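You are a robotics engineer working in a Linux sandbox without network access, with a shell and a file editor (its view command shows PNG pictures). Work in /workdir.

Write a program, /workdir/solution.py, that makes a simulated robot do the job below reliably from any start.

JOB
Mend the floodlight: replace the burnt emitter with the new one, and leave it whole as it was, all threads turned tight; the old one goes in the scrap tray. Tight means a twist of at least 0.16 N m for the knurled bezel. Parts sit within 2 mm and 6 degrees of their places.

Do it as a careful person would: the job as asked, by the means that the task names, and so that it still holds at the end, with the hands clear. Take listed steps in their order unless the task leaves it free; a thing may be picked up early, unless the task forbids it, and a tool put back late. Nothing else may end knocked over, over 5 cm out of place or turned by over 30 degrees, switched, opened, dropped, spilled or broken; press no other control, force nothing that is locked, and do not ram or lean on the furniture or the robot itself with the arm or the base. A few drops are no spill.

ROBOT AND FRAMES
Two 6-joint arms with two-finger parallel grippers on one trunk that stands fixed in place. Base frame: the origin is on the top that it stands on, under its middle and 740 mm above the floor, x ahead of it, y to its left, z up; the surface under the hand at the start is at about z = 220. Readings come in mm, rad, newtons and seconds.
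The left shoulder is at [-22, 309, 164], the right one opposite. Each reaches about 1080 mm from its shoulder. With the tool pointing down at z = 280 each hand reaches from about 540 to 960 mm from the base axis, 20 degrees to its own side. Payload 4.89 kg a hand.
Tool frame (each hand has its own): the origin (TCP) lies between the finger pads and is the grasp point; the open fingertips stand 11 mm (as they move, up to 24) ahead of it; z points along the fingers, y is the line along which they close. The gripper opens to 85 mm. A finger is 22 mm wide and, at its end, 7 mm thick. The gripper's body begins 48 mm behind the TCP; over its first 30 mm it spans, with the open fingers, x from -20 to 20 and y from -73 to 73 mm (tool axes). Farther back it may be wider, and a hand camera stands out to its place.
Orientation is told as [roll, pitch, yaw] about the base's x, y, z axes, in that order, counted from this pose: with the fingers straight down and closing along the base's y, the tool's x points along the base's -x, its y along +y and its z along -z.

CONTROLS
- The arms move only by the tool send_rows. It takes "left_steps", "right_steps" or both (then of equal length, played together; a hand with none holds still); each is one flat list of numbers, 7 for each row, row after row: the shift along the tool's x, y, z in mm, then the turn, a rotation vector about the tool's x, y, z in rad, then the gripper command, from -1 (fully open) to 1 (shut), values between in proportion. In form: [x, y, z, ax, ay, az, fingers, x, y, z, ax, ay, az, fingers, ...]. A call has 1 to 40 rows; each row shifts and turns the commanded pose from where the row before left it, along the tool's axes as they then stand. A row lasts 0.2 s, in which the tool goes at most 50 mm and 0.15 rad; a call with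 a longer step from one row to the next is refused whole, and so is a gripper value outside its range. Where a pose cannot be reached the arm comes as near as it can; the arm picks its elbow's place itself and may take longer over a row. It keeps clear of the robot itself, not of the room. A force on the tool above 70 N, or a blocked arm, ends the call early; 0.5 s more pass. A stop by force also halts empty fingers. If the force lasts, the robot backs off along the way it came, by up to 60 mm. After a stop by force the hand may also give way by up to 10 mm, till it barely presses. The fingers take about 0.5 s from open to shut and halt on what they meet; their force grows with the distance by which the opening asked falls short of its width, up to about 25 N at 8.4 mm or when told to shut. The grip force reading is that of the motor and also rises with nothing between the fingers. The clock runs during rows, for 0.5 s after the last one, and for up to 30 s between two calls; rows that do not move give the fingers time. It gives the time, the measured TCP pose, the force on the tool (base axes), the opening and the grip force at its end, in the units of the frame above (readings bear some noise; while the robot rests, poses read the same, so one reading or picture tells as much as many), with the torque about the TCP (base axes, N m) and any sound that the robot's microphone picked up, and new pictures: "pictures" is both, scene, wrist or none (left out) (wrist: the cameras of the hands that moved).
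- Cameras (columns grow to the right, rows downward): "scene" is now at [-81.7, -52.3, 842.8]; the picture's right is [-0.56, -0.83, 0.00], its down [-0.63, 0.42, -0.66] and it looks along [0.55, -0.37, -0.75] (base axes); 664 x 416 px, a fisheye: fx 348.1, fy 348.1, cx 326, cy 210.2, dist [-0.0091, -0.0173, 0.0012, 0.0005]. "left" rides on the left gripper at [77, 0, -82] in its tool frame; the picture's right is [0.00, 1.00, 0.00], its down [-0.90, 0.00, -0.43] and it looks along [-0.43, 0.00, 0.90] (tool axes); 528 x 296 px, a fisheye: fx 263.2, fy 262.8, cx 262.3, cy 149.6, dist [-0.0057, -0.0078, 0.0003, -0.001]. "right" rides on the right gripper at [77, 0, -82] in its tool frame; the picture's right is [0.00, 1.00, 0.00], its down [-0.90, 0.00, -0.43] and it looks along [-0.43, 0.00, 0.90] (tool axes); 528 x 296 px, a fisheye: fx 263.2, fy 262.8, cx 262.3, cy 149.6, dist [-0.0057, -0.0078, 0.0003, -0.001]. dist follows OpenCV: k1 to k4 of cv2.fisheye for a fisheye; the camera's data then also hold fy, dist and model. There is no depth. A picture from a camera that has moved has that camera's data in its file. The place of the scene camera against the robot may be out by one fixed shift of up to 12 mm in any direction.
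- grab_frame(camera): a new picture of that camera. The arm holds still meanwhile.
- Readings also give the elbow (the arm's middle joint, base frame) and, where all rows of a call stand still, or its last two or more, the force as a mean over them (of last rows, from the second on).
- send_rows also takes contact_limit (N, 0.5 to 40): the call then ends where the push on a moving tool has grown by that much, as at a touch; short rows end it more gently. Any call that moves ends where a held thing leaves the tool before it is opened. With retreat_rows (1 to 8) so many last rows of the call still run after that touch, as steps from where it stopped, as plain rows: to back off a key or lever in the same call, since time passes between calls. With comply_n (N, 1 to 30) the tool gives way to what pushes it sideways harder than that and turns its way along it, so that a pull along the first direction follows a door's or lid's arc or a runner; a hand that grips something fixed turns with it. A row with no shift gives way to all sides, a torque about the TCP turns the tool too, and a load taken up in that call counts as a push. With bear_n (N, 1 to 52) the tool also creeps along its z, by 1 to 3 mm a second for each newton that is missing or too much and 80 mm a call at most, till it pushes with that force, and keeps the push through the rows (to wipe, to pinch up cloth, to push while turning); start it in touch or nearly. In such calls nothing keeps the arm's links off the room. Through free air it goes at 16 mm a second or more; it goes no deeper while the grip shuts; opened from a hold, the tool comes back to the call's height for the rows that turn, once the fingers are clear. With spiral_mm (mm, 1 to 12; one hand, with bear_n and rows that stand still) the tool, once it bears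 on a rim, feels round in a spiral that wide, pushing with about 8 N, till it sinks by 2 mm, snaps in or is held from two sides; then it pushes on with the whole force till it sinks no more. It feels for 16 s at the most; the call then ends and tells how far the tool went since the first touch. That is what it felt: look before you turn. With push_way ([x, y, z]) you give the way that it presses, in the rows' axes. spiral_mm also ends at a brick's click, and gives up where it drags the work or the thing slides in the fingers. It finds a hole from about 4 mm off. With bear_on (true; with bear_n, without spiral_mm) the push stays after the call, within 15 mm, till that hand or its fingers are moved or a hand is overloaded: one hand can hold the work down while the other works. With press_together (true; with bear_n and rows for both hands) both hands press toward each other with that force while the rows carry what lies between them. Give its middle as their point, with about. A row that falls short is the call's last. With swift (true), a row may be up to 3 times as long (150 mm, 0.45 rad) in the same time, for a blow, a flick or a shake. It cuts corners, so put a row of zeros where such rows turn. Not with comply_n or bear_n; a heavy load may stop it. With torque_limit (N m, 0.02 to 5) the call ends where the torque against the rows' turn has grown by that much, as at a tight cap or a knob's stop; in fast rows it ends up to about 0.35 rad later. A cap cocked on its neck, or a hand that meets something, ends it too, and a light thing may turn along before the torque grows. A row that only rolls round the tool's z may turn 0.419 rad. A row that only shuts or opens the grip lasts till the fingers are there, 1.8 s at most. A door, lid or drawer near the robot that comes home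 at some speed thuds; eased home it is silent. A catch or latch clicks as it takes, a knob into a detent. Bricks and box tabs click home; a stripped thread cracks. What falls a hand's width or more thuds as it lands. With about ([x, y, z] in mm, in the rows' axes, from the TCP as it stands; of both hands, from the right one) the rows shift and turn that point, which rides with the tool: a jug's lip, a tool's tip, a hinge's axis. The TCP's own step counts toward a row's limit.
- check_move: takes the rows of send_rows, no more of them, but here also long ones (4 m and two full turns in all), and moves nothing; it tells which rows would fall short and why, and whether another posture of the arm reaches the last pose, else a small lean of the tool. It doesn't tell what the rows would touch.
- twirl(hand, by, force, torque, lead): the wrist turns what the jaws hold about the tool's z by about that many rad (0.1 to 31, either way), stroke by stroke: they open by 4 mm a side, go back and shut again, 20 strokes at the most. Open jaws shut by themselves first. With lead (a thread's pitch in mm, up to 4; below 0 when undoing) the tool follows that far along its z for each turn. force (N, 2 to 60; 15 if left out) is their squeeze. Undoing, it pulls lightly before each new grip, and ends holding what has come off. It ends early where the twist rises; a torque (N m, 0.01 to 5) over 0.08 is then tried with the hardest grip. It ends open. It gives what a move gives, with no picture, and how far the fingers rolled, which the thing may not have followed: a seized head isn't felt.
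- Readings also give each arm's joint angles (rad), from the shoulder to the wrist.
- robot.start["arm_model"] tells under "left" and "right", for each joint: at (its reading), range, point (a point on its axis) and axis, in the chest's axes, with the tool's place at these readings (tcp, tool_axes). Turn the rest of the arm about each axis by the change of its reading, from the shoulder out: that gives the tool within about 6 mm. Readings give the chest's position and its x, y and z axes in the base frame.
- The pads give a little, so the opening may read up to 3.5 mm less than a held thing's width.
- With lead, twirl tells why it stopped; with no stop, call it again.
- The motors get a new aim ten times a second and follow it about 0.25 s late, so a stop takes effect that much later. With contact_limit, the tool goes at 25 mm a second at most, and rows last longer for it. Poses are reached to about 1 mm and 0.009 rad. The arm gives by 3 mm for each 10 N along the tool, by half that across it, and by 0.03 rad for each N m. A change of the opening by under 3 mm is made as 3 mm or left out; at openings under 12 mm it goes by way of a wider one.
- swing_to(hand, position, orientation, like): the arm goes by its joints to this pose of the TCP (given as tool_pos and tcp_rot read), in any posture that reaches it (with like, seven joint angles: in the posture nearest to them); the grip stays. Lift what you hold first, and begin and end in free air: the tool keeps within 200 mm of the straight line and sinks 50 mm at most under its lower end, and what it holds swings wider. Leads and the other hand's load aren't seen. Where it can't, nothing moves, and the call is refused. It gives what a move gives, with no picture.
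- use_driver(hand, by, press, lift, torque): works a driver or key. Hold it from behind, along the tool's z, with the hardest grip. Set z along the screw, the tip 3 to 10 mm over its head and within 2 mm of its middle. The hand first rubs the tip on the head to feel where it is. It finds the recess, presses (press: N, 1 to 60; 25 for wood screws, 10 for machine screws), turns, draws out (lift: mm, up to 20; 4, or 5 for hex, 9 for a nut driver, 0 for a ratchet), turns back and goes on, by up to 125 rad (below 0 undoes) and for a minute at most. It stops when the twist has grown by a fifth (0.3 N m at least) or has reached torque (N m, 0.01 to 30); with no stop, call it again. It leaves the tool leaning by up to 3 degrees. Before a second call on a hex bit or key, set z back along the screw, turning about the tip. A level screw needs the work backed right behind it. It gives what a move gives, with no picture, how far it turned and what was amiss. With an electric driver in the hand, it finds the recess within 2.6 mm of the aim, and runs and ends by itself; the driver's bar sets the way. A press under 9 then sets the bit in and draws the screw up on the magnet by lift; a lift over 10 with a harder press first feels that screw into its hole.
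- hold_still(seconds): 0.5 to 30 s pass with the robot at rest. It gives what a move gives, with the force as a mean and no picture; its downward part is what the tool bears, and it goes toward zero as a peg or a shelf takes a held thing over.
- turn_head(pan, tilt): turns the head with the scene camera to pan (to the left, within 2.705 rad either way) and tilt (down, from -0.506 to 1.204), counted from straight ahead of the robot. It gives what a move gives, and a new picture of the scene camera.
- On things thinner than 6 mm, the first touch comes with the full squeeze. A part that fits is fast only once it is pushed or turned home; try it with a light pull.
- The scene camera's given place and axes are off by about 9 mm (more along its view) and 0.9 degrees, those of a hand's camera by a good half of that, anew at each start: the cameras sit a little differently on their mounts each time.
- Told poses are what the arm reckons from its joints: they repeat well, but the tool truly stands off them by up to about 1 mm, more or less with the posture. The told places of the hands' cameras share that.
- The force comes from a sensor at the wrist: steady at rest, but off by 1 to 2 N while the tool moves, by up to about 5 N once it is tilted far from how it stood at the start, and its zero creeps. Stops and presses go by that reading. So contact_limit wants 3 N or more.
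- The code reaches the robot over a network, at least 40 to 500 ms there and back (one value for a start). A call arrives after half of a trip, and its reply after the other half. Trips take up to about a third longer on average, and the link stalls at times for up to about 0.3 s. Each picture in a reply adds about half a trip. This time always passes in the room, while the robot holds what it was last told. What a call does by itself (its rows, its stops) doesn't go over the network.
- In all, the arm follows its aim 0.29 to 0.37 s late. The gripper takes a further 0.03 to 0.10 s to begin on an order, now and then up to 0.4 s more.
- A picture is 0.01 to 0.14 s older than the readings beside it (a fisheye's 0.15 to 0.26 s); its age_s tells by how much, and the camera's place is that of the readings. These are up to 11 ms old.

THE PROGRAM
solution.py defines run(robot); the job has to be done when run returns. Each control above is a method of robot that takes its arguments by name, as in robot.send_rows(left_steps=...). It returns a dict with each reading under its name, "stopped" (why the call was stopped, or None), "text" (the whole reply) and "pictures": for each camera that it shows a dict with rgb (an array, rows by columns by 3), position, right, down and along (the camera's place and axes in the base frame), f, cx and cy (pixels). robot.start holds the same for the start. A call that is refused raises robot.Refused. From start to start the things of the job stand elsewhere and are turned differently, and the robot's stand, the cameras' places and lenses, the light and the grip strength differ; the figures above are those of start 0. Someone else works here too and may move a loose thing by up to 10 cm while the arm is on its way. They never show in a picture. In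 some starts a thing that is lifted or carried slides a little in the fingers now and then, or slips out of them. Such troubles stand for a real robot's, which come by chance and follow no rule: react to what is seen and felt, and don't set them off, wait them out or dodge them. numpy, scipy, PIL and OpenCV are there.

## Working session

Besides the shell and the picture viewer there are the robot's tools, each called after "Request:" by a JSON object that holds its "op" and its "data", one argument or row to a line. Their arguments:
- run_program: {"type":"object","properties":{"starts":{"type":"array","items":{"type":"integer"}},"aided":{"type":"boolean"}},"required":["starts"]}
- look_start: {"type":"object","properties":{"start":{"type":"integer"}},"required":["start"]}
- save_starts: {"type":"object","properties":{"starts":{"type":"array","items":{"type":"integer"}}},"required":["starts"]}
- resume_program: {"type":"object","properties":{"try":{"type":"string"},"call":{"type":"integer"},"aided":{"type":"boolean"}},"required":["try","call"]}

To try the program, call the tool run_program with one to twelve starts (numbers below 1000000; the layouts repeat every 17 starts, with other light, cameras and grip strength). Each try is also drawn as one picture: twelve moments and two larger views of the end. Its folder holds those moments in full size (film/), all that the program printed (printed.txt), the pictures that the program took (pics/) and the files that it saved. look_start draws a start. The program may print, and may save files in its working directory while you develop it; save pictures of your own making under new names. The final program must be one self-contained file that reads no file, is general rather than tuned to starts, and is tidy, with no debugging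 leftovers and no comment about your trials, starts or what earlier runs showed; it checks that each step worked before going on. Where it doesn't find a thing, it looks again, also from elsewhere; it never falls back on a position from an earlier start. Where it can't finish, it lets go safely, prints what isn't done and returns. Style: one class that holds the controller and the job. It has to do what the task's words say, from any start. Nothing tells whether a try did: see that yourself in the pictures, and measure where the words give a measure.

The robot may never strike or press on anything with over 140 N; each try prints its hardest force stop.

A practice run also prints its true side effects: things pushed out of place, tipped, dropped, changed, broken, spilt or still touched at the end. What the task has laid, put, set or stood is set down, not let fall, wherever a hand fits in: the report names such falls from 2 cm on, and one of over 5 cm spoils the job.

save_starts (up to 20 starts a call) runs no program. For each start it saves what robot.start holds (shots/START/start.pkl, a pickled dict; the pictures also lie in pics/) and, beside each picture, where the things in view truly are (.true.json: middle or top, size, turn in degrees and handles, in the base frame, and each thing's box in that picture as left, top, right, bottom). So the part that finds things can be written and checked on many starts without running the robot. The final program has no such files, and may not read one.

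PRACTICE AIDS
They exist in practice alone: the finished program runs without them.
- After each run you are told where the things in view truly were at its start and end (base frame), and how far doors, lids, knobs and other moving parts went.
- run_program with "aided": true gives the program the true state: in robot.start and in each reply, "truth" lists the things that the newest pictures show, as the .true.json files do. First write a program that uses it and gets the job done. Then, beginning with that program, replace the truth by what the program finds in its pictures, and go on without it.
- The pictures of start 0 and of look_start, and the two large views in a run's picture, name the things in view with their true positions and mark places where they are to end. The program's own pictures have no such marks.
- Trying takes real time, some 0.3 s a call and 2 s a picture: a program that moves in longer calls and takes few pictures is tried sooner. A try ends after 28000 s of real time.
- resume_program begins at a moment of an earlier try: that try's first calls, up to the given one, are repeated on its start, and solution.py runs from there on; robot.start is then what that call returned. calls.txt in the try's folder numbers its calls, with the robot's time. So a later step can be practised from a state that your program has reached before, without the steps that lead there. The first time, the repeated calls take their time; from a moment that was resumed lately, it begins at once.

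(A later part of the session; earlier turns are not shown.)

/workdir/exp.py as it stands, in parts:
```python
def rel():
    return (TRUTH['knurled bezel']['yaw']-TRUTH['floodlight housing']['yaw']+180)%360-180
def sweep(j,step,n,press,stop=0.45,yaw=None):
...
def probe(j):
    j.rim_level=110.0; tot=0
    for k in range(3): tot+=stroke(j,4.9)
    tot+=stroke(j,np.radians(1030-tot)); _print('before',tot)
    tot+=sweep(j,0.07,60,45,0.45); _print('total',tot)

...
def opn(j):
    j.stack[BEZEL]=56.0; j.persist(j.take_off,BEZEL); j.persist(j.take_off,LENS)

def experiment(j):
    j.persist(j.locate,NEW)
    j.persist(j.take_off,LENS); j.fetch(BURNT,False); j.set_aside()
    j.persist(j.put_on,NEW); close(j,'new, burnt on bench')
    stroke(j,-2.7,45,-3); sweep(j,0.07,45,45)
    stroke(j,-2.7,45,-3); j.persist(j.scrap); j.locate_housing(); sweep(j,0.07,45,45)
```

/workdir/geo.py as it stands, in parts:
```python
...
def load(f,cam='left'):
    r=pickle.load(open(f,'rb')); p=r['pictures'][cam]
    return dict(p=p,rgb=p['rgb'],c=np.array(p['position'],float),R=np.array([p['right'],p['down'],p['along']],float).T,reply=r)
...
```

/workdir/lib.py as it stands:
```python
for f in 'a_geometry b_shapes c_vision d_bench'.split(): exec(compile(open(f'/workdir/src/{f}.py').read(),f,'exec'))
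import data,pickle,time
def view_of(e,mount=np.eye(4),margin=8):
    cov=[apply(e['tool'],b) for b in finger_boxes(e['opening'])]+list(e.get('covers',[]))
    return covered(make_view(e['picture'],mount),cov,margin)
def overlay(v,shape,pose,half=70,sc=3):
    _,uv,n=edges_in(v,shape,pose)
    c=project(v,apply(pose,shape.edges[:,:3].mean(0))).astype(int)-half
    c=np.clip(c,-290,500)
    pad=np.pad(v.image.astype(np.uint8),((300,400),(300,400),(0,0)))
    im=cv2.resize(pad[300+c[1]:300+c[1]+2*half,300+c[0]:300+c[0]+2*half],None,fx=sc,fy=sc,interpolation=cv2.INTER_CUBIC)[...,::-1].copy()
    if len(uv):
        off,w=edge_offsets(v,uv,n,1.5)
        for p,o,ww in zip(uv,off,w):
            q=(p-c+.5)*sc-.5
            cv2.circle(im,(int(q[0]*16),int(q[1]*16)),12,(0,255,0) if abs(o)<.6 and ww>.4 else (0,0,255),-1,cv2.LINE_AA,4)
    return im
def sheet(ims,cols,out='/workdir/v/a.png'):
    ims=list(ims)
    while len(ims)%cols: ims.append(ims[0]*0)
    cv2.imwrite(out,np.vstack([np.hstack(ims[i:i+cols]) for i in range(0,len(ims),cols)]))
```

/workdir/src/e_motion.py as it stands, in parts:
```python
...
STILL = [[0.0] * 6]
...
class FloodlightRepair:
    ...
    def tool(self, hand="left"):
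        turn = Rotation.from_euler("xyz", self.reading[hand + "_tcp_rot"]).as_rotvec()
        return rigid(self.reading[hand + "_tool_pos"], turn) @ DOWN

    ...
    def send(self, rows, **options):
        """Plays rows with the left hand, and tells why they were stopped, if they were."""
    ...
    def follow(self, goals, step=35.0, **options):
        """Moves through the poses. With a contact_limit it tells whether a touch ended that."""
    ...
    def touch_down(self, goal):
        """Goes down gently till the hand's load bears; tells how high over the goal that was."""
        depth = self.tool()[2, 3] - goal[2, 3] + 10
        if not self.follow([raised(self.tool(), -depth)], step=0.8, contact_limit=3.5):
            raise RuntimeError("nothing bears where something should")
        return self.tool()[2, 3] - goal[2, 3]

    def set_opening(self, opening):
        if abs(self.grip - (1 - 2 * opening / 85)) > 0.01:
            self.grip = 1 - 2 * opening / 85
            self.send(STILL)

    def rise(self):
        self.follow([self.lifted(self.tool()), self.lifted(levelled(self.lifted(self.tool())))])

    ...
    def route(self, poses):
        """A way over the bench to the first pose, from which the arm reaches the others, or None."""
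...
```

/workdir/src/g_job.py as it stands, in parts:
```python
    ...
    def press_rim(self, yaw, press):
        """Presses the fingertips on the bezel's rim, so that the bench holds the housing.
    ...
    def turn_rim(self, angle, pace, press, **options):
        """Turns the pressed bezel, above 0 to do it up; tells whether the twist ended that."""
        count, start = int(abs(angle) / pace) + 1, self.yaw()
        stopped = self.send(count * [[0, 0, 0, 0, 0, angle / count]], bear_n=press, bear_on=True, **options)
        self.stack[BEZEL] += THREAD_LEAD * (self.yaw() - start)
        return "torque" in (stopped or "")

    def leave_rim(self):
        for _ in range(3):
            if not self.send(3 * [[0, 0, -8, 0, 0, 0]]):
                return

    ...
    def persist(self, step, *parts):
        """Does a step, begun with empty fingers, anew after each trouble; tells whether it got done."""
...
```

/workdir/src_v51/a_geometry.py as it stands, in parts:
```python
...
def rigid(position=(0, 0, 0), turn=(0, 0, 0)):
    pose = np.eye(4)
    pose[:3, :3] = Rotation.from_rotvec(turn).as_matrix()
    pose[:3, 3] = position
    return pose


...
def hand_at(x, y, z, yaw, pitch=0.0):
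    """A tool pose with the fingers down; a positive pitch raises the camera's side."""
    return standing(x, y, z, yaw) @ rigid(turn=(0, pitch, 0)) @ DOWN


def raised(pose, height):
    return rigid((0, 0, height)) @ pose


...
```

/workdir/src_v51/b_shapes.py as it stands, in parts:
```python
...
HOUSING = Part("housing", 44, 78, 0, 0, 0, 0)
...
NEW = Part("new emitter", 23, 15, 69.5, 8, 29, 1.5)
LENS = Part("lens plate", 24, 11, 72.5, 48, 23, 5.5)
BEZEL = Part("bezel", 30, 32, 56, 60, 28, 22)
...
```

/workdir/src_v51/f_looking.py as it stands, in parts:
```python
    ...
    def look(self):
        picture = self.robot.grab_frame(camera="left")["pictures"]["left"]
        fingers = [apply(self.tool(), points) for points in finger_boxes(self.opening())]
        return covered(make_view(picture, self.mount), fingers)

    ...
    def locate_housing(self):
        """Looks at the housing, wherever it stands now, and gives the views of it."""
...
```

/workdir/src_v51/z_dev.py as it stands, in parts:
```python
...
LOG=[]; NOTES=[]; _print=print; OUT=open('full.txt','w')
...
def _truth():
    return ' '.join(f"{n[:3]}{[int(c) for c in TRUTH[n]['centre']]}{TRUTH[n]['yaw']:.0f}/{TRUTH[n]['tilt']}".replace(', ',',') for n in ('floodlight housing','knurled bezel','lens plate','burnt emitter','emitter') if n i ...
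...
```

View /workdir/runs/066_start26/film.png

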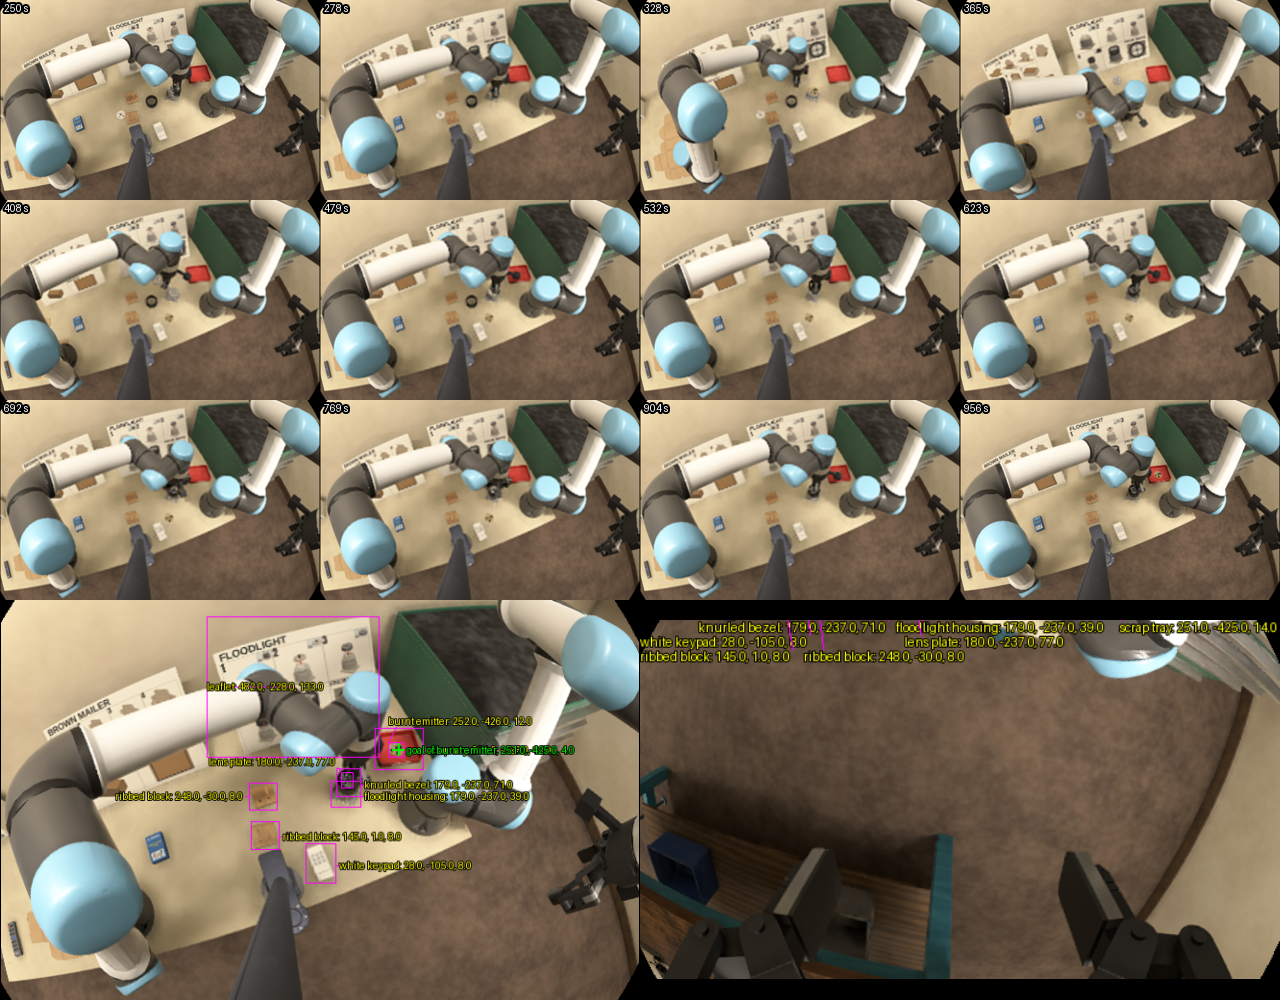

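```bash
cd /workdir && ls -t v | head -40; ls runs | head -12; cat crop.py; cat zoom.py | head -30
```

```text
a.png
c.png
b.png
m2.png
m1.png
m0.png
002_start1
003_start1
004_start11
005_start11
006_start11
007_start11
008_start11
008_start3
009_start11
009_start3
010_start3
011_start3
import sys,pickle,glob,cv2,numpy as np
from lib import *
# crop.py name run:idx,idx : crops around a part's true place
name=sys.argv[1]; ims=[]
for a in sys.argv[2:]:
    r,ix=a.split(':'); L=pickle.load(open(glob.glob(f'runs/{r}*')[0]+'/log.pkl','rb'))
    for i in map(int,ix.split(',')):
        e=L[i-1]; t=[t for t in e['truth'] if t['name']==name]
        if not t: continue
        v=view_of(e,e['mount']); c=project(v,np.array(t[0]['centre'])).astype(int)+100
        pad=np.pad(e['picture']['rgb'],((100,100),(100,100),(0,0)))
        ims.append(cv2.resize(pad[c[1]-50:c[1]+50,c[0]-50:c[0]+50,::-1],None,fx=3.3,fy=3.3,interpolation=cv2.INTER_CUBIC))
sheet(ims,min(4,len(ims)))
import sys,pickle,glob,cv2,numpy as np
# zoom.py run:idx,idx ... ; crops around the fingers
ims=[]
box=(190,130,340,290)
for a in sys.argv[1:]:
    if a.startswith('box='): box=tuple(map(int,a[4:].split(','))); continue
    r,ix=a.split(':')
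    L=pickle.load(open(glob.glob(f'runs/{r}')[0]+'/log.pkl','rb'))
    for i in map(int,ix.split(',')):
        e=L[i-1]; im=e['picture']['rgb'][box[1]:box[3],box[0]:box[2],::-1]
        im=(255*(im/255.)**0.7).astype(np.uint8)
        im=cv2.resize(im,None,fx=400/im.shape[1],fy=400/im.shape[1],interpolation=cv2.INTER_CUBIC)
        cv2.putText(im,f"{r} p{i} {e['tag'][-22:]}",(4,12),0,0.45,(0,0,255),1); ims.append(im)
        print(r,i,e['tool'][:3,3].round(1),[(t['name'][:4],t['centre'],t['tilt']) for t in e['truth'] if t['name'] in('lens plate','burnt emitter')])
cols=4
while len(ims)%cols: ims.append(ims[0]*0)
cv2.imwrite('v/a.png',np.vstack([np.hstack(ims[i:i+cols]) for i in range(0,len(ims),cols)]))
```

```bash
cd /workdir && python3 - <<'E'
s=open('exp.py').read()
s=s[:s.index('def experiment')]+'''
def experiment(j):
    j.rise(); j.set_opening(85)
    for k,(y,z) in enumerate([(-120,210),(-230,210),(-340,210),(-120,120),(-230,120),(-340,120)]):
        for pitch in (0.9,):
            best=None
            for sg in (1,-1):
                g=hand_at(300,y,z+20,-np.pi,sg*pitch)
                if g[0,2]>0: best=g
            w=j.route([best])
            if w:
                j.follow(w); v=j.robot.grab_frame(camera='left')['pictures']['left']['rgb']; cv2.imwrite(f'leaf{k}.png',v[:,:,::-1])
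            else: _print('no way',k)
'''
open('exp.py','w').write(s)
E
grep -n "def hand_at" -A8 src/a_geometry.py; grep -n "PITCHES" src/a_geometry.py; python3 mkx.py 054_start26 16
```

```text
35:def hand_at(x, y, z, yaw, pitch=0.0):
36-    """A tool pose with the fingers down; a positive pitch raises the camera's side."""
37-    return standing(x, y, z, yaw) @ rigid(turn=(0, pitch, 0)) @ DOWN
38-
39-
40-def raised(pose, height):
41-    return rigid((0, 0, height)) @ pose
42-
43-
21:PITCHES = (-0.5, 1.12)  # between these the camera and the wrist stay clear of the bench
call 50 unscrew/locate_housing/views_of ['housing', 'new emitter'] {'burnt emitter': 69.5, 'lens plate': 72.5, 'bezel': 56} None 85.2
```

Request:
{"op": "resume_program", "data": {
  "try": "054_start26",
  "call": 50,
  "aided": true
}}

```text
start 26: the program ran to its end; ended at 119 s after 19 calls; force stops 0; side effects: none; picture: runs/067_start26/film.png
truly, at the start (base frame, mm): floodlight housing middle [183.0, -237.0, 39.0], turned -126.0 degrees; emitter middle [179.0, 52.0, 8.0], turned 89.0 degrees; lens plate middle [183.0, -237.0, 78.0], turned -126.0 degrees; knurled bezel middle [183.0, -237.0, 72.0], turned -126.0 degrees; burnt emitter middle [183.0, -237.0, 77.0], turned -126.0 degrees; flood scrap top [251.0, -425.0, 4.0], turned -101.0 degrees; leaflet middle [482.0, -228.0, 133.0], turned -90.0 degrees; ribbed block middle [248.0, -30.0, 8.0], turned -90.0 degrees; ribbed block middle [145.0, 1.0, 8.0], turned -96.0 degrees; leaflet middle [487.0, 290.0, 133.0], turned -90.0 degrees
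truly, at the end (base frame, mm): floodlight housing middle [183.0, -237.0, 39.0], turned -126.0 degrees; emitter middle [179.0, 52.0, 8.0], turned 89.0 degrees; lens plate middle [183.0, -237.0, 78.0], turned -126.0 degrees; knurled bezel middle [183.0, -237.0, 72.0], turned -126.0 degrees; burnt emitter middle [183.0, -237.0, 77.0], turned -126.0 degrees; flood scrap top [251.0, -425.0, 4.0], turned -101.0 degrees; scrap tray middle [251.0, -425.0, 14.0], turned -101.0 degrees; leaflet middle [482.0, -228.0, 133.0], turned -90.0 degrees; ribbed block middle [248.0, -30.0, 8.0], turned -90.0 degrees; white keypad middle [28.0, -105.0, 8.0], turned -89.0 degrees; ribbed block middle [145.0, 1.0, 8.0], turned -96.0 degrees
```

```bash
cd /workdir && python3 - <<'E'
import cv2,numpy as np,glob
ims=[cv2.resize(cv2.imread(f),None,fx=1.5,fy=1.5,interpolation=cv2.INTER_CUBIC) for f in sorted(glob.glob('runs/067_start26/leaf*.png'))]
cv2.imwrite('v/a.png',np.hstack([np.vstack(ims[:3]),np.vstack(ims[3:])]))
E
```

```text
(no output)
```

View /workdir/v/a.png

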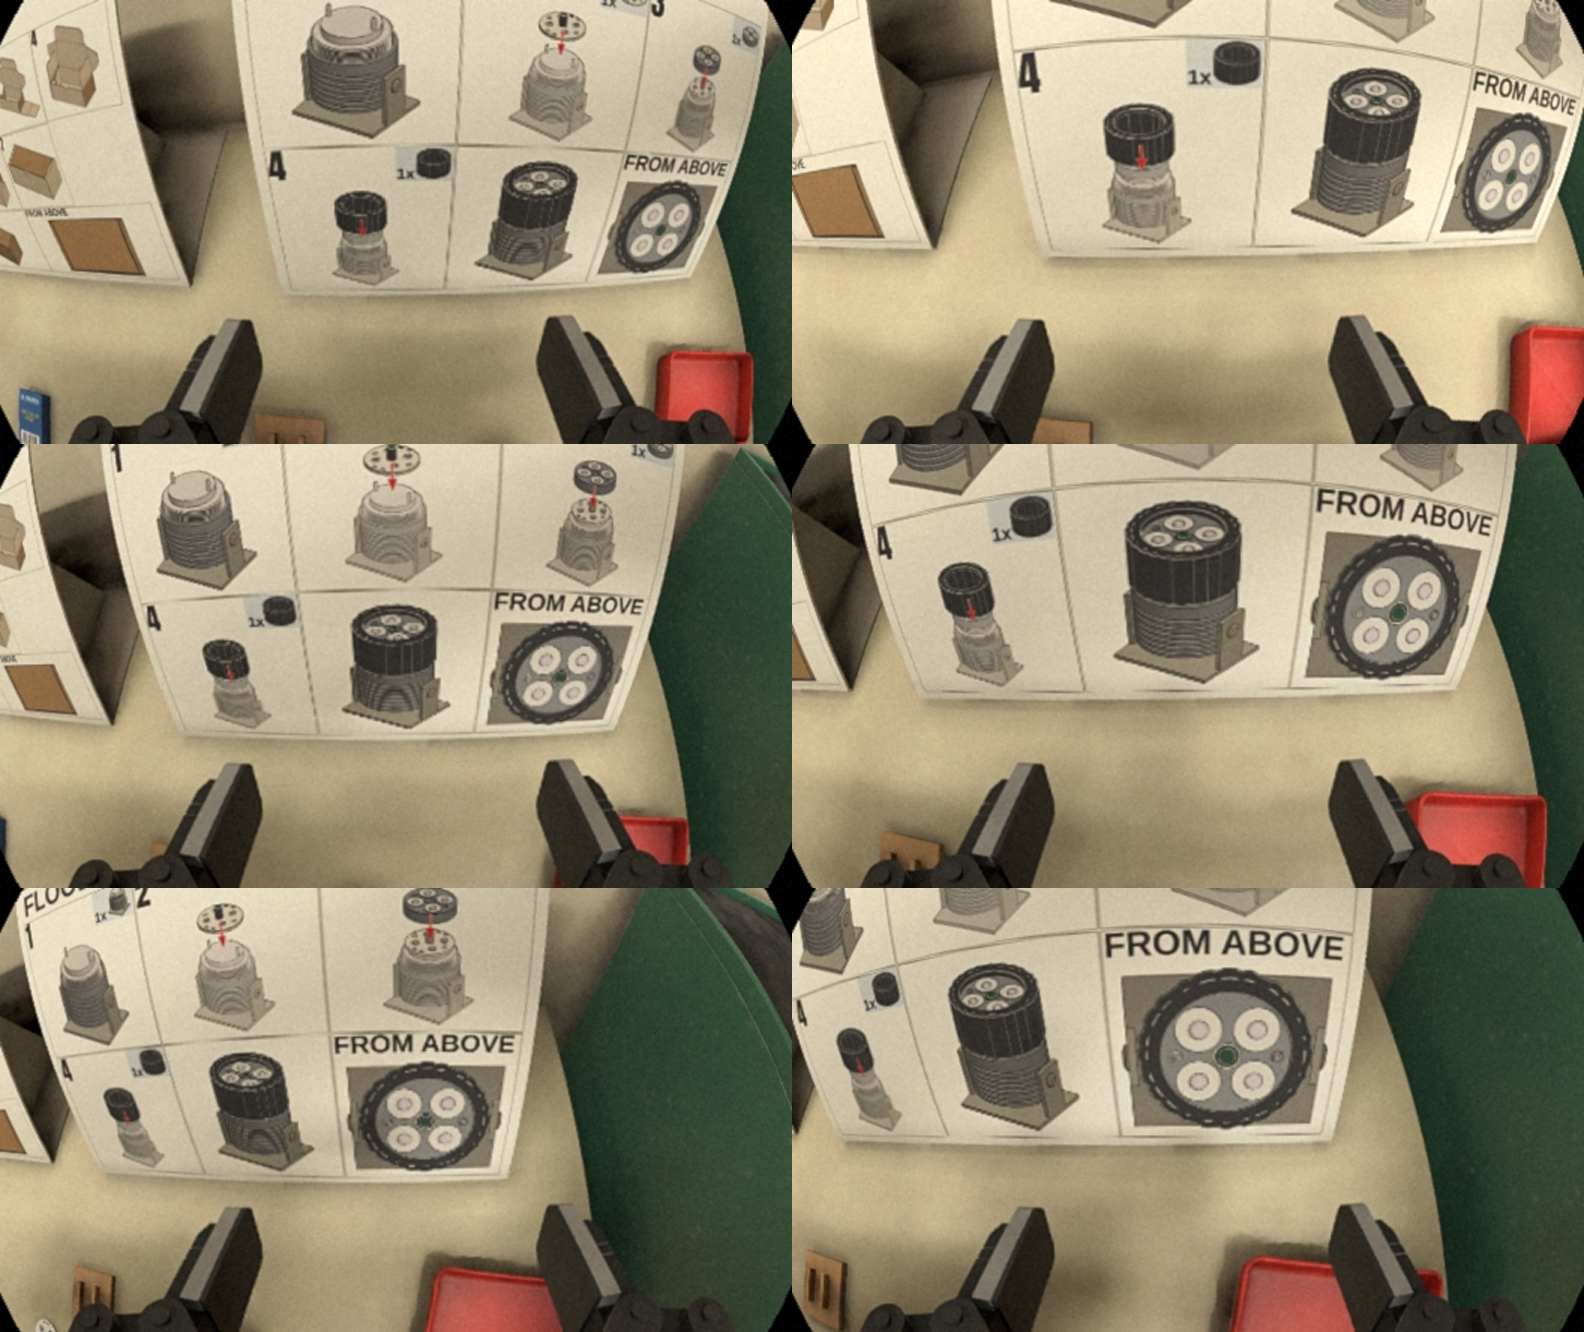

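```bash
cd /workdir && python3 - <<'E'
s=open('exp.py').read()
s=s[:s.index('def experiment')]+'''
def experiment(j):
    j.persist(j.take_off,LENS); j.persist(j.scrap)
    j.persist(j.put_on,BEZEL); _print(_truth()); probe(j)
    for k in range(5):
        j.press_rim(1.2,28); r0=rel(); f=j.turn_rim(4.9,0.15,28,torque_limit=0.12,comply_n=2); j.leave_rim(); j.rise(); j.look(); _print('more',(r0-rel())%360,f,_truth())
        if f: break
    sweep(j,0.04,20,45); sweep(j,-0.04,25,45,1)
'''
open('exp.py','w').write(s)
E
python3 mkx.py 054_start26 26
```

```text
call 142 locate/locate_housing/views_of ['housing', 'new emitter', 'bezel'] {'burnt emitter': 69.5, 'lens plate': 72.5} None 84.8
```

Request:
{"op": "resume_program", "data": {
  "try": "054_start26",
  "call": 142,
  "aided": true
}}

```text
start 26: the program crashed; ended at 810 s after 327 calls; force stops 0; side effects: flood bezel is still touched; picture: runs/068_start26/film.png
truly, at the start (base frame, mm): floodlight housing middle [183.0, -237.0, 39.0], turned -126.0 degrees; emitter middle [179.0, 52.0, 8.0], turned 89.0 degrees; lens plate middle [183.0, -237.0, 78.0], turned -126.0 degrees; knurled bezel middle [183.0, -237.0, 72.0], turned -126.0 degrees; burnt emitter middle [183.0, -237.0, 77.0], turned -126.0 degrees; flood scrap top [251.0, -425.0, 4.0], turned -101.0 degrees; leaflet middle [482.0, -228.0, 133.0], turned -90.0 degrees; ribbed block middle [248.0, -30.0, 8.0], turned -90.0 degrees; ribbed block middle [145.0, 1.0, 8.0], turned -96.0 degrees; leaflet middle [487.0, 290.0, 133.0], turned -90.0 degrees
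truly, at the end (base frame, mm): floodlight housing middle [184.0, -234.0, 39.0], turned -130.0 degrees; emitter middle [179.0, 52.0, 8.0], turned 89.0 degrees; lens plate middle [277.0, -158.0, 6.0], turned -104.0 degrees; knurled bezel middle [184.0, -232.0, 127.0], turned 128.0 degrees; burnt emitter middle [251.0, -426.0, 12.0], turned -131.0 degrees; flood scrap top [251.0, -425.0, 4.0], turned -101.0 degrees; white keypad middle [28.0, -105.0, 8.0], turned -89.0 degrees; scrap tray middle [251.0, -425.0, 14.0], turned -101.0 degrees; ribbed block middle [248.0, -30.0, 8.0], turned -90.0 degrees; ribbed block middle [145.0, 1.0, 8.0], turned -96.0 degrees; leaflet middle [482.0, -228.0, 133.0], turned -90.0 degrees
Trouble: the bezel has been moved.
Trouble: nothing bears where something should.
Trouble: nothing bears where something should.
Trouble: nothing bears where something should.
Trouble: nothing bears where something should.
Trouble: nothing bears where something should.
flo[184,-234,39]-130/0 knu[197,-272,125]-13/1 len[277,-158,6]-104/0 bur[251,-426,12]-131/0 emi[179,52,8]89/0
Traceback (most recent call last):
  File "solution.py", line 1456, in run
    try: experiment(j)
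         ~~~~~~~~~~^^^
  File "solution.py", line 1494, in experiment
    j.persist(j.put_on,BEZEL); _print(_truth()); probe(j)
                                                 ~~~~~^^^
  File "solution.py", line 1475, in probe
    for k in range(3): tot+=stroke(j,4.9)
                            ~~~~~~^^^^^^^
  File "solution.py", line 1471, in stroke
    j.press_rim(yaw,press); r0=rel(); f=j.turn_rim(ang,0.25,press,comply_n=2); j.leave_rim(); j.rise(); j.look()
    ~~~~~~~~~~~^^^^^^^^^^^
  File "solution.py", line 1418, in w
    try: r=g(self,*a,**k)
           ~^^^^^^^^^^^^^
  File "solution.py", line 1230, in press_rim
    rim = self.stack[BEZEL] + 31.5 + fingertip(RIM_OPENING)
          ~~~~~~~~~~^^^^^^^
KeyError: Part(name='bezel', radius=30, height=32, seat=56, width=60, depth=28, waist=22)
```

```bash
cd /workdir && sed -i 's/    j.persist(j.put_on,BEZEL); _print(_truth()); probe(j)/    j.gauge=lambda m: None; j.persist(j.put_on,BEZEL); _print(_truth()); probe(j)/' exp.py && python3 mkx.py 054_start26 26
```

```text
call 142 locate/locate_housing/views_of ['housing', 'new emitter', 'bezel'] {'burnt emitter': 69.5, 'lens plate': 72.5} None 84.8
```

Request:
{"op": "resume_program", "data": {
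  "try": "054_start26",
  "call": 142,
  "aided": true
}}

```text
start 26: the program ran to its end; ended at 693 s after 274 calls; force stops 0; side effects: none; picture: runs/069_start26/film.png
truly, at the start (base frame, mm): floodlight housing middle [183.0, -237.0, 39.0], turned -126.0 degrees; emitter middle [179.0, 52.0, 8.0], turned 89.0 degrees; lens plate middle [183.0, -237.0, 78.0], turned -126.0 degrees; knurled bezel middle [183.0, -237.0, 72.0], turned -126.0 degrees; burnt emitter middle [183.0, -237.0, 77.0], turned -126.0 degrees; flood scrap top [251.0, -425.0, 4.0], turned -101.0 degrees; leaflet middle [482.0, -228.0, 133.0], turned -90.0 degrees; ribbed block middle [248.0, -30.0, 8.0], turned -90.0 degrees; ribbed block middle [145.0, 1.0, 8.0], turned -96.0 degrees; leaflet middle [487.0, 290.0, 133.0], turned -90.0 degrees
truly, at the end (base frame, mm): floodlight housing middle [182.0, -237.0, 39.0], turned -127.0 degrees; emitter middle [179.0, 52.0, 8.0], turned 89.0 degrees; lens plate middle [277.0, -156.0, 6.0], turned -105.0 degrees; knurled bezel middle [182.0, -237.0, 72.0], turned -80.0 degrees; burnt emitter middle [252.0, -425.0, 12.0], turned -127.0 degrees; flood scrap top [251.0, -425.0, 4.0], turned -101.0 degrees; white keypad middle [28.0, -105.0, 8.0], turned -89.0 degrees; scrap tray middle [251.0, -425.0, 14.0], turned -101.0 degrees; ribbed block middle [248.0, -30.0, 8.0], turned -90.0 degrees; ribbed block middle [145.0, 1.0, 8.0], turned -96.0 degrees; leaflet middle [482.0, -228.0, 133.0], turned -90.0 degrees
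Trouble: the bezel has been moved.
flo[181,-235,39]-126/0 knu[181,-235,76]-133/0 len[277,-156,6]-105/0 bur[252,-425,12]-127/0 emi[179,52,8]89/0
before 1028.0
sweep 0.07 45 from 45.0 to -8.0 : 7 2 4 4 3 6 9 12 15 21 22 34 30 66
flo[181,-236,39]-127/0 knu[181,-236,72]-135/0 len[277,-156,6]-105/0 bur[252,-425,12]-127/0 emi[179,52,8]89/0
total 1081.0
more 0.0 True flo[181,-236,39]-127/0 knu[181,-236,72]-135/0 len[277,-156,6]-105/0 bur[252,-425,12]-127/0 emi[179,52,8]89/0
sweep 0.04 45 from -8.0 to -7.0 : 51
flo[181,-236,39]-128/0 knu[181,-236,72]-135/0 len[277,-156,6]-105/0 bur[252,-425,12]-127/0 emi[179,52,8]89/0
sweep -0.04 45 from -7.0 to 47.0 : -30 -31 -31 -28 -27 -25 -4 -20 -17 -11 1 6 -7 -4 -6 -4 -3 -6 3 4 -1 3 0 -5 -5
flo[182,-237,39]-127/0 knu[182,-237,72]-80/0 len[277,-156,6]-105/0 bur[252,-425,12]-127/0 emi[179,52,8]89/0
```

```bash
cd /workdir && python3 - <<'E'
s=open('exp.py').read()
s=s[:s.index('def experiment')]+'''
def wiggle(j,n,press=45):
    z=j.press_rim(-1.0,press); o=[]
    for k in range(n):
        j.turn_rim(0.08*(1 if k%2 else -1),0.15,press); o.append(f"{100*(j.reading['left_wrist_torque'][2]-z):.0f}")
    j.leave_rim(); j.rise(); j.look(); _print('wiggle',rel(),*o)
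def still(j,name):
    j.rise(); j.set_opening(85); h=j.poses[HOUSING]; j.follow([hand_at(*h[:2,3],125,-1.0)@rigid((-35,0,0))]); j.follow([hand_at(*h[:2,3],75,-1.0)@rigid((-50,0,0))]) if 0 else None
    ims=[]
    for k in range(8): j.robot.hold_still(seconds=0.7); ims.append(j.robot.grab_frame(camera='left')['pictures']['left']['rgb'])
    np.save(name+'.npy',np.array(ims))
def pushlens(j,n):
    j.rise(); j.set_opening(13); h=j.poses[HOUSING]; g=hand_at(*h[:2,3],83+24,-1.0)
    j.follow([raised(g,30),raised(g,8)]); j.touch_down(g); z0=j.tool()[2,3]
    j.send(10*STILL,bear_n=n); _print('push',z0,j.tool()[2,3],j.reading['left_force'],j.reading.get('sound'))
    j.leave_rim(); j.rise()
def experiment(j):
    j.locate_housing(); j.rim_level=110.0; _print(_truth())
    still(j,'odd'); wiggle(j,24); wiggle(j,24,25)
    pushlens(j,30); still(j,'odd2'); wiggle(j,24)
'''
open('exp.py','w').write(s)
E
python3 mkx.py 054_start26 74
```

```text
call 395 _run_code/tighten/press_rim ['housing', 'new emitter', 'bezel', 'lens plate', 'burnt emitter'] {'new emitter': 69.5, 'lens plate': 72.5, 'bezel': np.float64(56.00769329437369)} None 42.5
```

Request:
{"op": "resume_program", "data": {
  "try": "054_start26",
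  "call": 404,
  "aided": true
}}

```text
start 26: the program ran to its end; ended at 881 s after 151 calls; force stops 0; side effects: none; picture: runs/070_start26/film.png
truly, at the start (base frame, mm): floodlight housing middle [183.0, -237.0, 39.0], turned -126.0 degrees; emitter middle [179.0, 52.0, 8.0], turned 89.0 degrees; lens plate middle [183.0, -237.0, 78.0], turned -126.0 degrees; knurled bezel middle [183.0, -237.0, 72.0], turned -126.0 degrees; burnt emitter middle [183.0, -237.0, 77.0], turned -126.0 degrees; flood scrap top [251.0, -425.0, 4.0], turned -101.0 degrees; leaflet middle [482.0, -228.0, 133.0], turned -90.0 degrees; ribbed block middle [248.0, -30.0, 8.0], turned -90.0 degrees; ribbed block middle [145.0, 1.0, 8.0], turned -96.0 degrees; leaflet middle [487.0, 290.0, 133.0], turned -90.0 degrees
truly, at the end (base frame, mm): floodlight housing middle [184.0, -241.0, 39.0], turned -127.0 degrees; emitter middle [184.0, -242.0, 77.0], turned -128.0 degrees; lens plate middle [184.0, -241.0, 78.0], turned -127.0 degrees; knurled bezel middle [184.0, -241.0, 72.0], turned -111.0 degrees; burnt emitter middle [252.0, -425.0, 12.0], turned -127.0 degrees; flood scrap top [251.0, -425.0, 4.0], turned -101.0 degrees; scrap tray middle [251.0, -425.0, 14.0], turned -101.0 degrees; white keypad middle [28.0, -105.0, 8.0], turned -89.0 degrees; ribbed block middle [248.0, -30.0, 8.0], turned -90.0 degrees; ribbed block middle [145.0, 1.0, 8.0], turned -96.0 degrees; leaflet middle [482.0, -228.0, 133.0], turned -90.0 degrees
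truly, parts that move: brown mailer right inner wall turns from 90 (shut) to 0 (open) degrees: 0 at the start, 0 to 0 on the way, 0 at the end; brown mailer right wall top turns from 90 (shut) to 0 (open) degrees: 0 at the start, 0 to 0 on the way, 0 at the end; brown mailer right outer wall turns from 90 (shut) to 0 (open) degrees: -0 at the start, -0 to -0 on the way, -0 at the end; brown mailer right back ear turns from 90 (shut) to 0 (open) degrees: 0 at the start, 0 to 0 on the way, 0 at the end
flo[183,-235,39]-127/0 knu[183,-235,72]-110/0 len[182,-235,78]-127/0 bur[252,-425,12]-127/0 emi[182,-236,77]-128/0
wiggle 18.0 2 24 -7 31 -3 25 -6 25 -6 23 -6 20 -6 22 -5 24 -4 23 -6 24 -7 22 -5 16
wiggle 17.0 -6 9 -5 17 -5 22 -7 26 1 11 -9 19 -6 15 -6 8 -3 25 -9 15 -5 13 -6 9
push 107.7 107.5 [-3.7, 7.8, 31.0] None
wiggle 16.0 -5 -2 -8 4 -8 4 -6 3 -7 1 -4 2 -6 2 -6 4 -5 3 -6 2 -6 2 -7 3
```

```bash
cd /workdir && python3 - <<'E'
s=open('exp.py').read()
s=s[:s.index('def experiment')]+'''
def experiment(j):
    j.locate_housing(); j.rim_level=110.0
    pushlens(j,35); probe(j); wiggle(j,8)
    opn(j); j.persist(j.scrap); j.persist(j.put_on,NEW)
    j.gauge=lambda m: None; j.persist(j.put_on,BEZEL); _print(_truth()); probe(j); wiggle(j,8)
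'''
open('exp.py','w').write(s)
E
python3 mkx.py 054_start26 23
```

```text
call 118 locate/locate_housing/views_of ['housing', 'new emitter'] {'burnt emitter': 69.5, 'lens plate': 72.5, 'bezel': np.float64(60.69584499008006)} None 85.2
```

Request:
{"op": "resume_program", "data": {
  "try": "054_start26",
  "call": 118,
  "aided": true
}}

```text
start 26: the program ran to its end; ended at 915 s after 414 calls; force stops 0; side effects: none; picture: runs/071_start26/film.png
truly, at the start (base frame, mm): floodlight housing middle [183.0, -237.0, 39.0], turned -126.0 degrees; emitter middle [179.0, 52.0, 8.0], turned 89.0 degrees; lens plate middle [183.0, -237.0, 78.0], turned -126.0 degrees; knurled bezel middle [183.0, -237.0, 72.0], turned -126.0 degrees; burnt emitter middle [183.0, -237.0, 77.0], turned -126.0 degrees; flood scrap top [251.0, -425.0, 4.0], turned -101.0 degrees; leaflet middle [482.0, -228.0, 133.0], turned -90.0 degrees; ribbed block middle [248.0, -30.0, 8.0], turned -90.0 degrees; ribbed block middle [145.0, 1.0, 8.0], turned -96.0 degrees; leaflet middle [487.0, 290.0, 133.0], turned -90.0 degrees
truly, at the end (base frame, mm): floodlight housing middle [184.0, -241.0, 39.0], turned -128.0 degrees; emitter middle [184.0, -241.0, 77.0], turned -129.0 degrees; lens plate middle [167.0, -103.0, 6.0], turned -127.0 degrees; knurled bezel middle [184.0, -241.0, 72.0], turned -101.0 degrees; burnt emitter middle [252.0, -425.0, 12.0], turned -128.0 degrees; flood scrap top [251.0, -425.0, 4.0], turned -101.0 degrees; scrap tray middle [251.0, -425.0, 14.0], turned -101.0 degrees; white keypad middle [28.0, -105.0, 8.0], turned -89.0 degrees; ribbed block middle [248.0, -30.0, 8.0], turned -90.0 degrees; ribbed block middle [145.0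, 1.0, 8.0], turned -96.0 degrees; leaflet middle [482.0, -228.0, 133.0], turned -90.0 degrees
truly, parts that move: brown mailer right inner wall turns from 90 (shut) to 0 (open) degrees: 0 at the start, 0 to 0 on the way, 0 at the end; brown mailer right wall top turns from 90 (shut) to 0 (open) degrees: 0 at the start, 0 to 0 on the way, 0 at the end; brown mailer right back ear turns from 90 (shut) to 0 (open) degrees: 0 at the start, 0 to 0 on the way, 0 at the end
push 107.6 107.4 [-4.1, 6.5, 35.2] None
before 1031.0
sweep 0.07 45 from 58.0 to 7.0 : 5 1 3 4 3 5 11 14 16 22 24 30 30 64
flo[184,-238,39]-128/0 knu[184,-238,72]-121/0 len[183,-238,78]-128/0 bur[183,-238,77]-128/0 emi[179,52,8]89/0
total 1082.0
wiggle 8.0 -30 29 -32 30 -31 21 -31 31
flo[183,-238,39]-127/0 knu[183,-238,76]-102/0 len[167,-103,6]-127/0 bur[252,-425,12]-128/0 emi[184,-239,77]-128/0
before 1031.0
sweep 0.07 45 from 74.0 to 26.0 : 3 6 4 4 6 4 11 21 21 25 29 31 47
flo[184,-240,39]-128/0 knu[184,-240,72]-102/0 len[167,-103,6]-127/0 bur[252,-425,12]-128/0 emi[184,-240,77]-129/0
total 1079.0
wiggle 27.0 -26 20 -26 30 -30 26 -33 29
```

```bash
cd /workdir && python3 - <<'E'
import numpy as np,cv2
rows=[]
for n in ('odd','odd2'):
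    a=np.load(f'runs/070_start26/{n}.npy').astype(float)
    m=a.mean(0); s=a.mean(3).std(0)
    box=(slice(90,260),slice(180,350))
    im=(255*(m[box]/255)**0.7).astype(np.uint8)[:,:,::-1]
    sd=np.clip(s[box]*25,0,255).astype(np.uint8)
    rows.append(np.hstack([cv2.resize(im,None,fx=4,fy=4,interpolation=cv2.INTER_CUBIC),cv2.resize(cv2.cvtColor(sd,cv2.COLOR_GRAY2BGR),None,fx=4,fy=4)]))
cv2.imwrite('v/a.png',np.vstack(rows))
E
```

```text
(no output)
```

View /workdir/v/a.png

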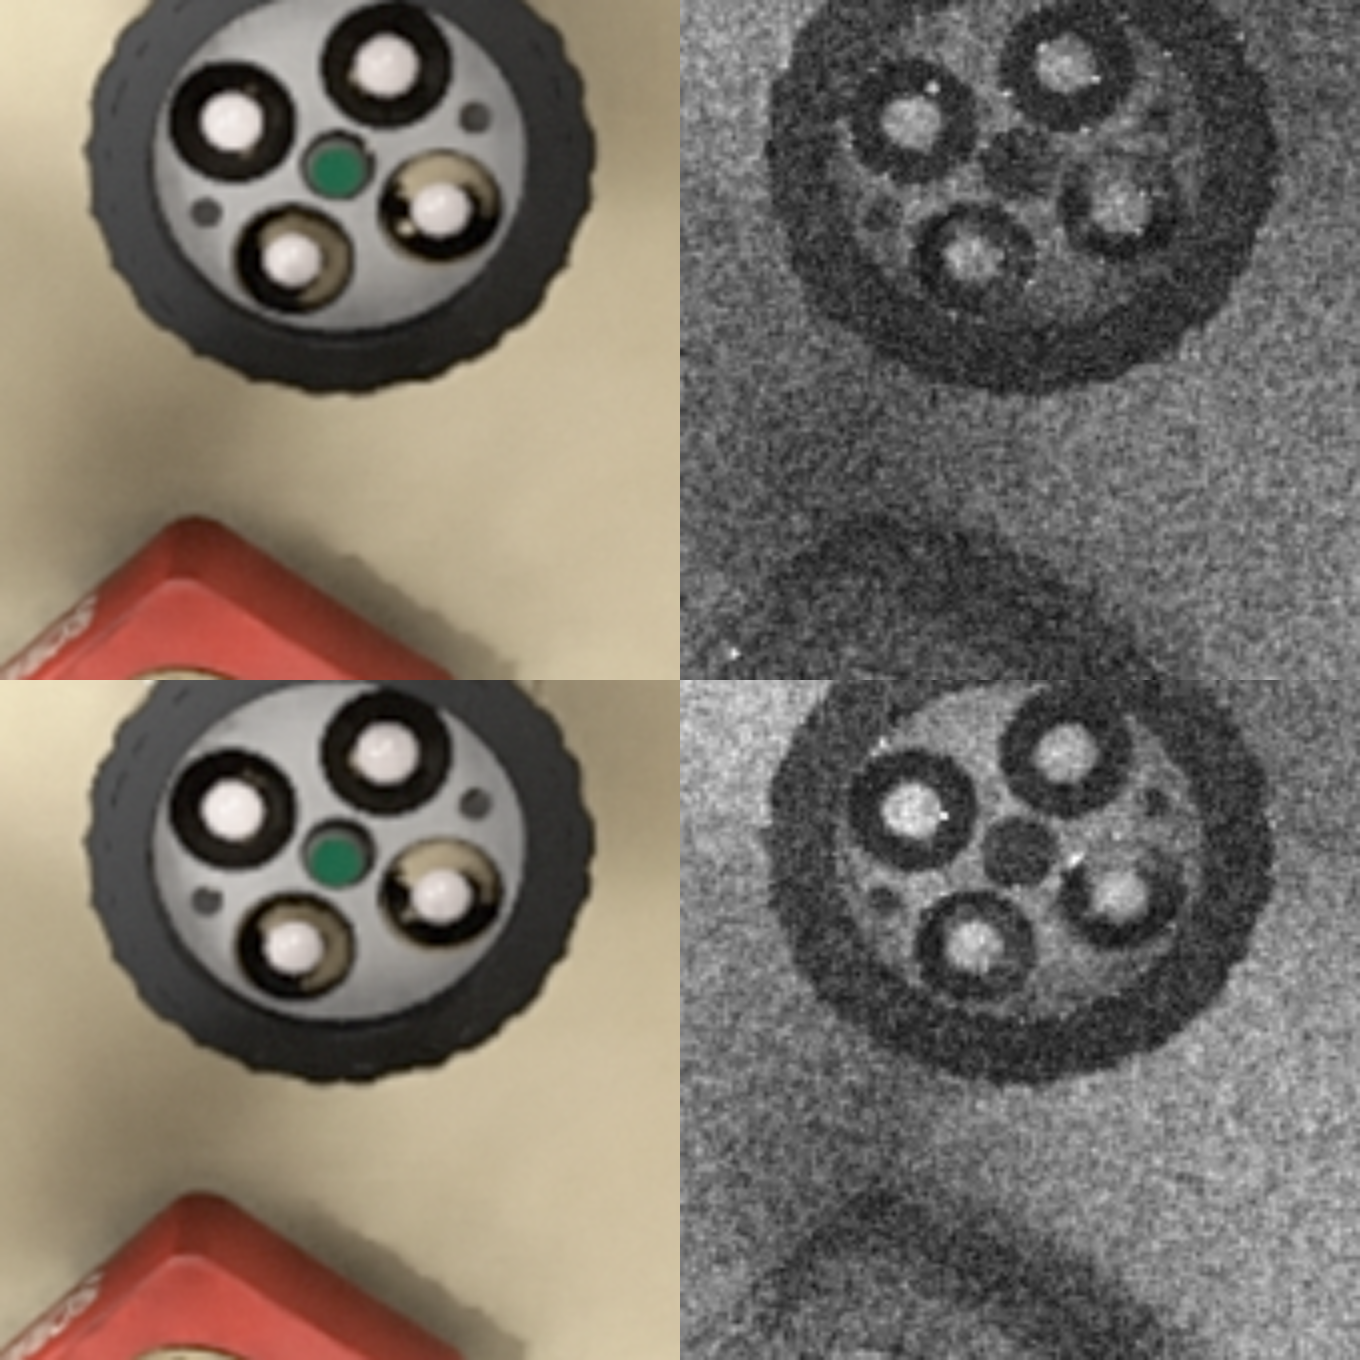

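```bash
cd /workdir && python3 - <<'E'
s=open('exp.py').read()
s=s[:s.index('def experiment')]+'''
def drag(j,row,name):
    j.rise(); j.set_opening(15); h=j.poses[HOUSING]; g=hand_at(*h[:2,3],83+24,-1.0)
    j.follow([raised(g,30),raised(g,8)]); j.touch_down(g)
    j.send(2*STILL+4*[list(np.array(row)/4)]+2*STILL,bear_n=4)
    j.leave_rim(); j.rise(); still(j,name); _print(name,_truth()); wiggle(j,6)
def still(j,name):
    j.rise(); j.set_opening(85); h=j.poses[HOUSING]; j.follow([hand_at(*h[:2,3],125,-1.0)@rigid((-35,0,0))])
    np.save(name+'.npy',j.look() and LOG[-1]['picture']['rgb'])
def experiment(j):
    j.locate_housing(); j.rim_level=110.0; _print(_truth())
    wiggle(j,6)
    for name,row in dict(xp=(2,0,0,0,0,0),xm=(-2,0,0,0,0,0),yp=(0,2,0,0,0,0),ym=(0,-2,0,0,0,0),tp=(0,0,0,0,0,0.12),tm=(0,0,0,0,0,-0.12),
        xp2=(2,0,0,0,0,0),yp2=(0,2,0,0,0,0),xm2=(-2,0,0,0,0,0),ym2=(0,-2,0,0,0,0)).items(): drag(j,row,name)
'''
open('exp.py','w').write(s)
E
python3 mkx.py 054_start26 74
```

```text
call 395 _run_code/tighten/press_rim ['housing', 'new emitter', 'bezel', 'lens plate', 'burnt emitter'] {'new emitter': 69.5, 'lens plate': 72.5, 'bezel': np.float64(56.00769329437369)} None 42.5
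```

Request:
{"op": "resume_program", "data": {
  "try": "054_start26",
  "call": 404,
  "aided": true
}}

```text
start 26: the program ran to its end; ended at 1069 s after 264 calls; force stops 0; side effects: none; picture: runs/072_start26/film.png
truly, at the start (base frame, mm): floodlight housing middle [183.0, -237.0, 39.0], turned -126.0 degrees; emitter middle [179.0, 52.0, 8.0], turned 89.0 degrees; lens plate middle [183.0, -237.0, 78.0], turned -126.0 degrees; knurled bezel middle [183.0, -237.0, 72.0], turned -126.0 degrees; burnt emitter middle [183.0, -237.0, 77.0], turned -126.0 degrees; flood scrap top [251.0, -425.0, 4.0], turned -101.0 degrees; leaflet middle [482.0, -228.0, 133.0], turned -90.0 degrees; ribbed block middle [248.0, -30.0, 8.0], turned -90.0 degrees; ribbed block middle [145.0, 1.0, 8.0], turned -96.0 degrees; leaflet middle [487.0, 290.0, 133.0], turned -90.0 degrees
truly, at the end (base frame, mm): floodlight housing middle [187.0, -246.0, 39.0], turned -126.0 degrees; emitter middle [187.0, -247.0, 77.0], turned -126.0 degrees; lens plate middle [187.0, -247.0, 78.0], turned -126.0 degrees; knurled bezel middle [187.0, -246.0, 72.0], turned -111.0 degrees; burnt emitter middle [252.0, -425.0, 12.0], turned -127.0 degrees; flood scrap top [251.0, -425.0, 4.0], turned -101.0 degrees; scrap tray middle [251.0, -425.0, 14.0], turned -101.0 degrees; white keypad middle [28.0, -105.0, 8.0], turned -89.0 degrees; ribbed block middle [248.0, -30.0, 8.0], turned -90.0 degrees; ribbed block middle [145.0, 1.0, 8.0], turned -96.0 degrees; leaflet middle [482.0, -228.0, 133.0], turned -90.0 degrees
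flo[183,-235,39]-127/0 knu[183,-235,72]-110/0 len[182,-235,78]-127/0 bur[252,-425,12]-127/0 emi[182,-236,77]-128/0
wiggle 17.0 -4 18 -6 16 -3 13
xp flo[183,-236,39]-127/0 knu[183,-236,72]-110/0 len[183,-236,78]-127/0 bur[252,-425,12]-127/0 emi[183,-237,77]-128/0
wiggle 17.0 -7 0 -5 2 -5 1
xm flo[183,-237,39]-127/0 knu[183,-237,72]-110/0 len[184,-238,78]-127/0 bur[252,-425,12]-127/0 emi[183,-238,77]-128/0
wiggle 17.0 -8 2 -8 1 -7 2
yp flo[184,-238,39]-127/0 knu[184,-238,72]-110/0 len[185,-238,78]-127/0 bur[252,-425,12]-127/0 emi[184,-239,77]-128/0
wiggle 17.0 -5 4 -1 3 -6 3
ym flo[184,-239,39]-127/0 knu[184,-239,72]-110/0 len[184,-240,78]-127/0 bur[252,-425,12]-127/0 emi[184,-240,77]-127/0
wiggle 17.0 -3 5 6 6 -5 6
tp flo[185,-240,39]-127/0 knu[185,-240,72]-110/0 len[185,-241,78]-128/0 bur[252,-425,12]-127/0 emi[185,-241,77]-128/0
wiggle 17.0 -8 1 -8 4 -7 2
tm flo[185,-241,39]-127/0 knu[185,-241,72]-110/0 len[185,-241,78]-126/0 bur[252,-425,12]-127/0 emi[185,-242,77]-126/0
wiggle 17.0 -5 3 -4 4 -5 4
xp2 flo[186,-242,39]-127/0 knu[186,-242,72]-110/0 len[185,-242,78]-126/0 bur[252,-425,12]-127/0 emi[186,-243,77]-126/0
wiggle 15.0 -3 5 -3 5 -6 7
yp2 flo[186,-243,39]-126/0 knu[186,-243,72]-111/0 len[186,-242,78]-126/0 bur[252,-425,12]-127/0 emi[186,-243,77]-126/0
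wiggle 15.0 -6 2 -5 1 -8 2
xm2 flo[187,-244,39]-126/0 knu[187,-244,72]-111/0 len[187,-244,78]-126/0 bur[252,-425,12]-127/0 emi[187,-244,77]-126/0
wiggle 16.0 -5 1 -4 5 -5 3
ym2 flo[187,-245,39]-126/0 knu[187,-245,72]-111/0 len[187,-246,78]-126/0 bur[252,-425,12]-127/0 emi[187,-246,77]-126/0
wiggle 15.0 -3 5 -5 -5 -1 5
```

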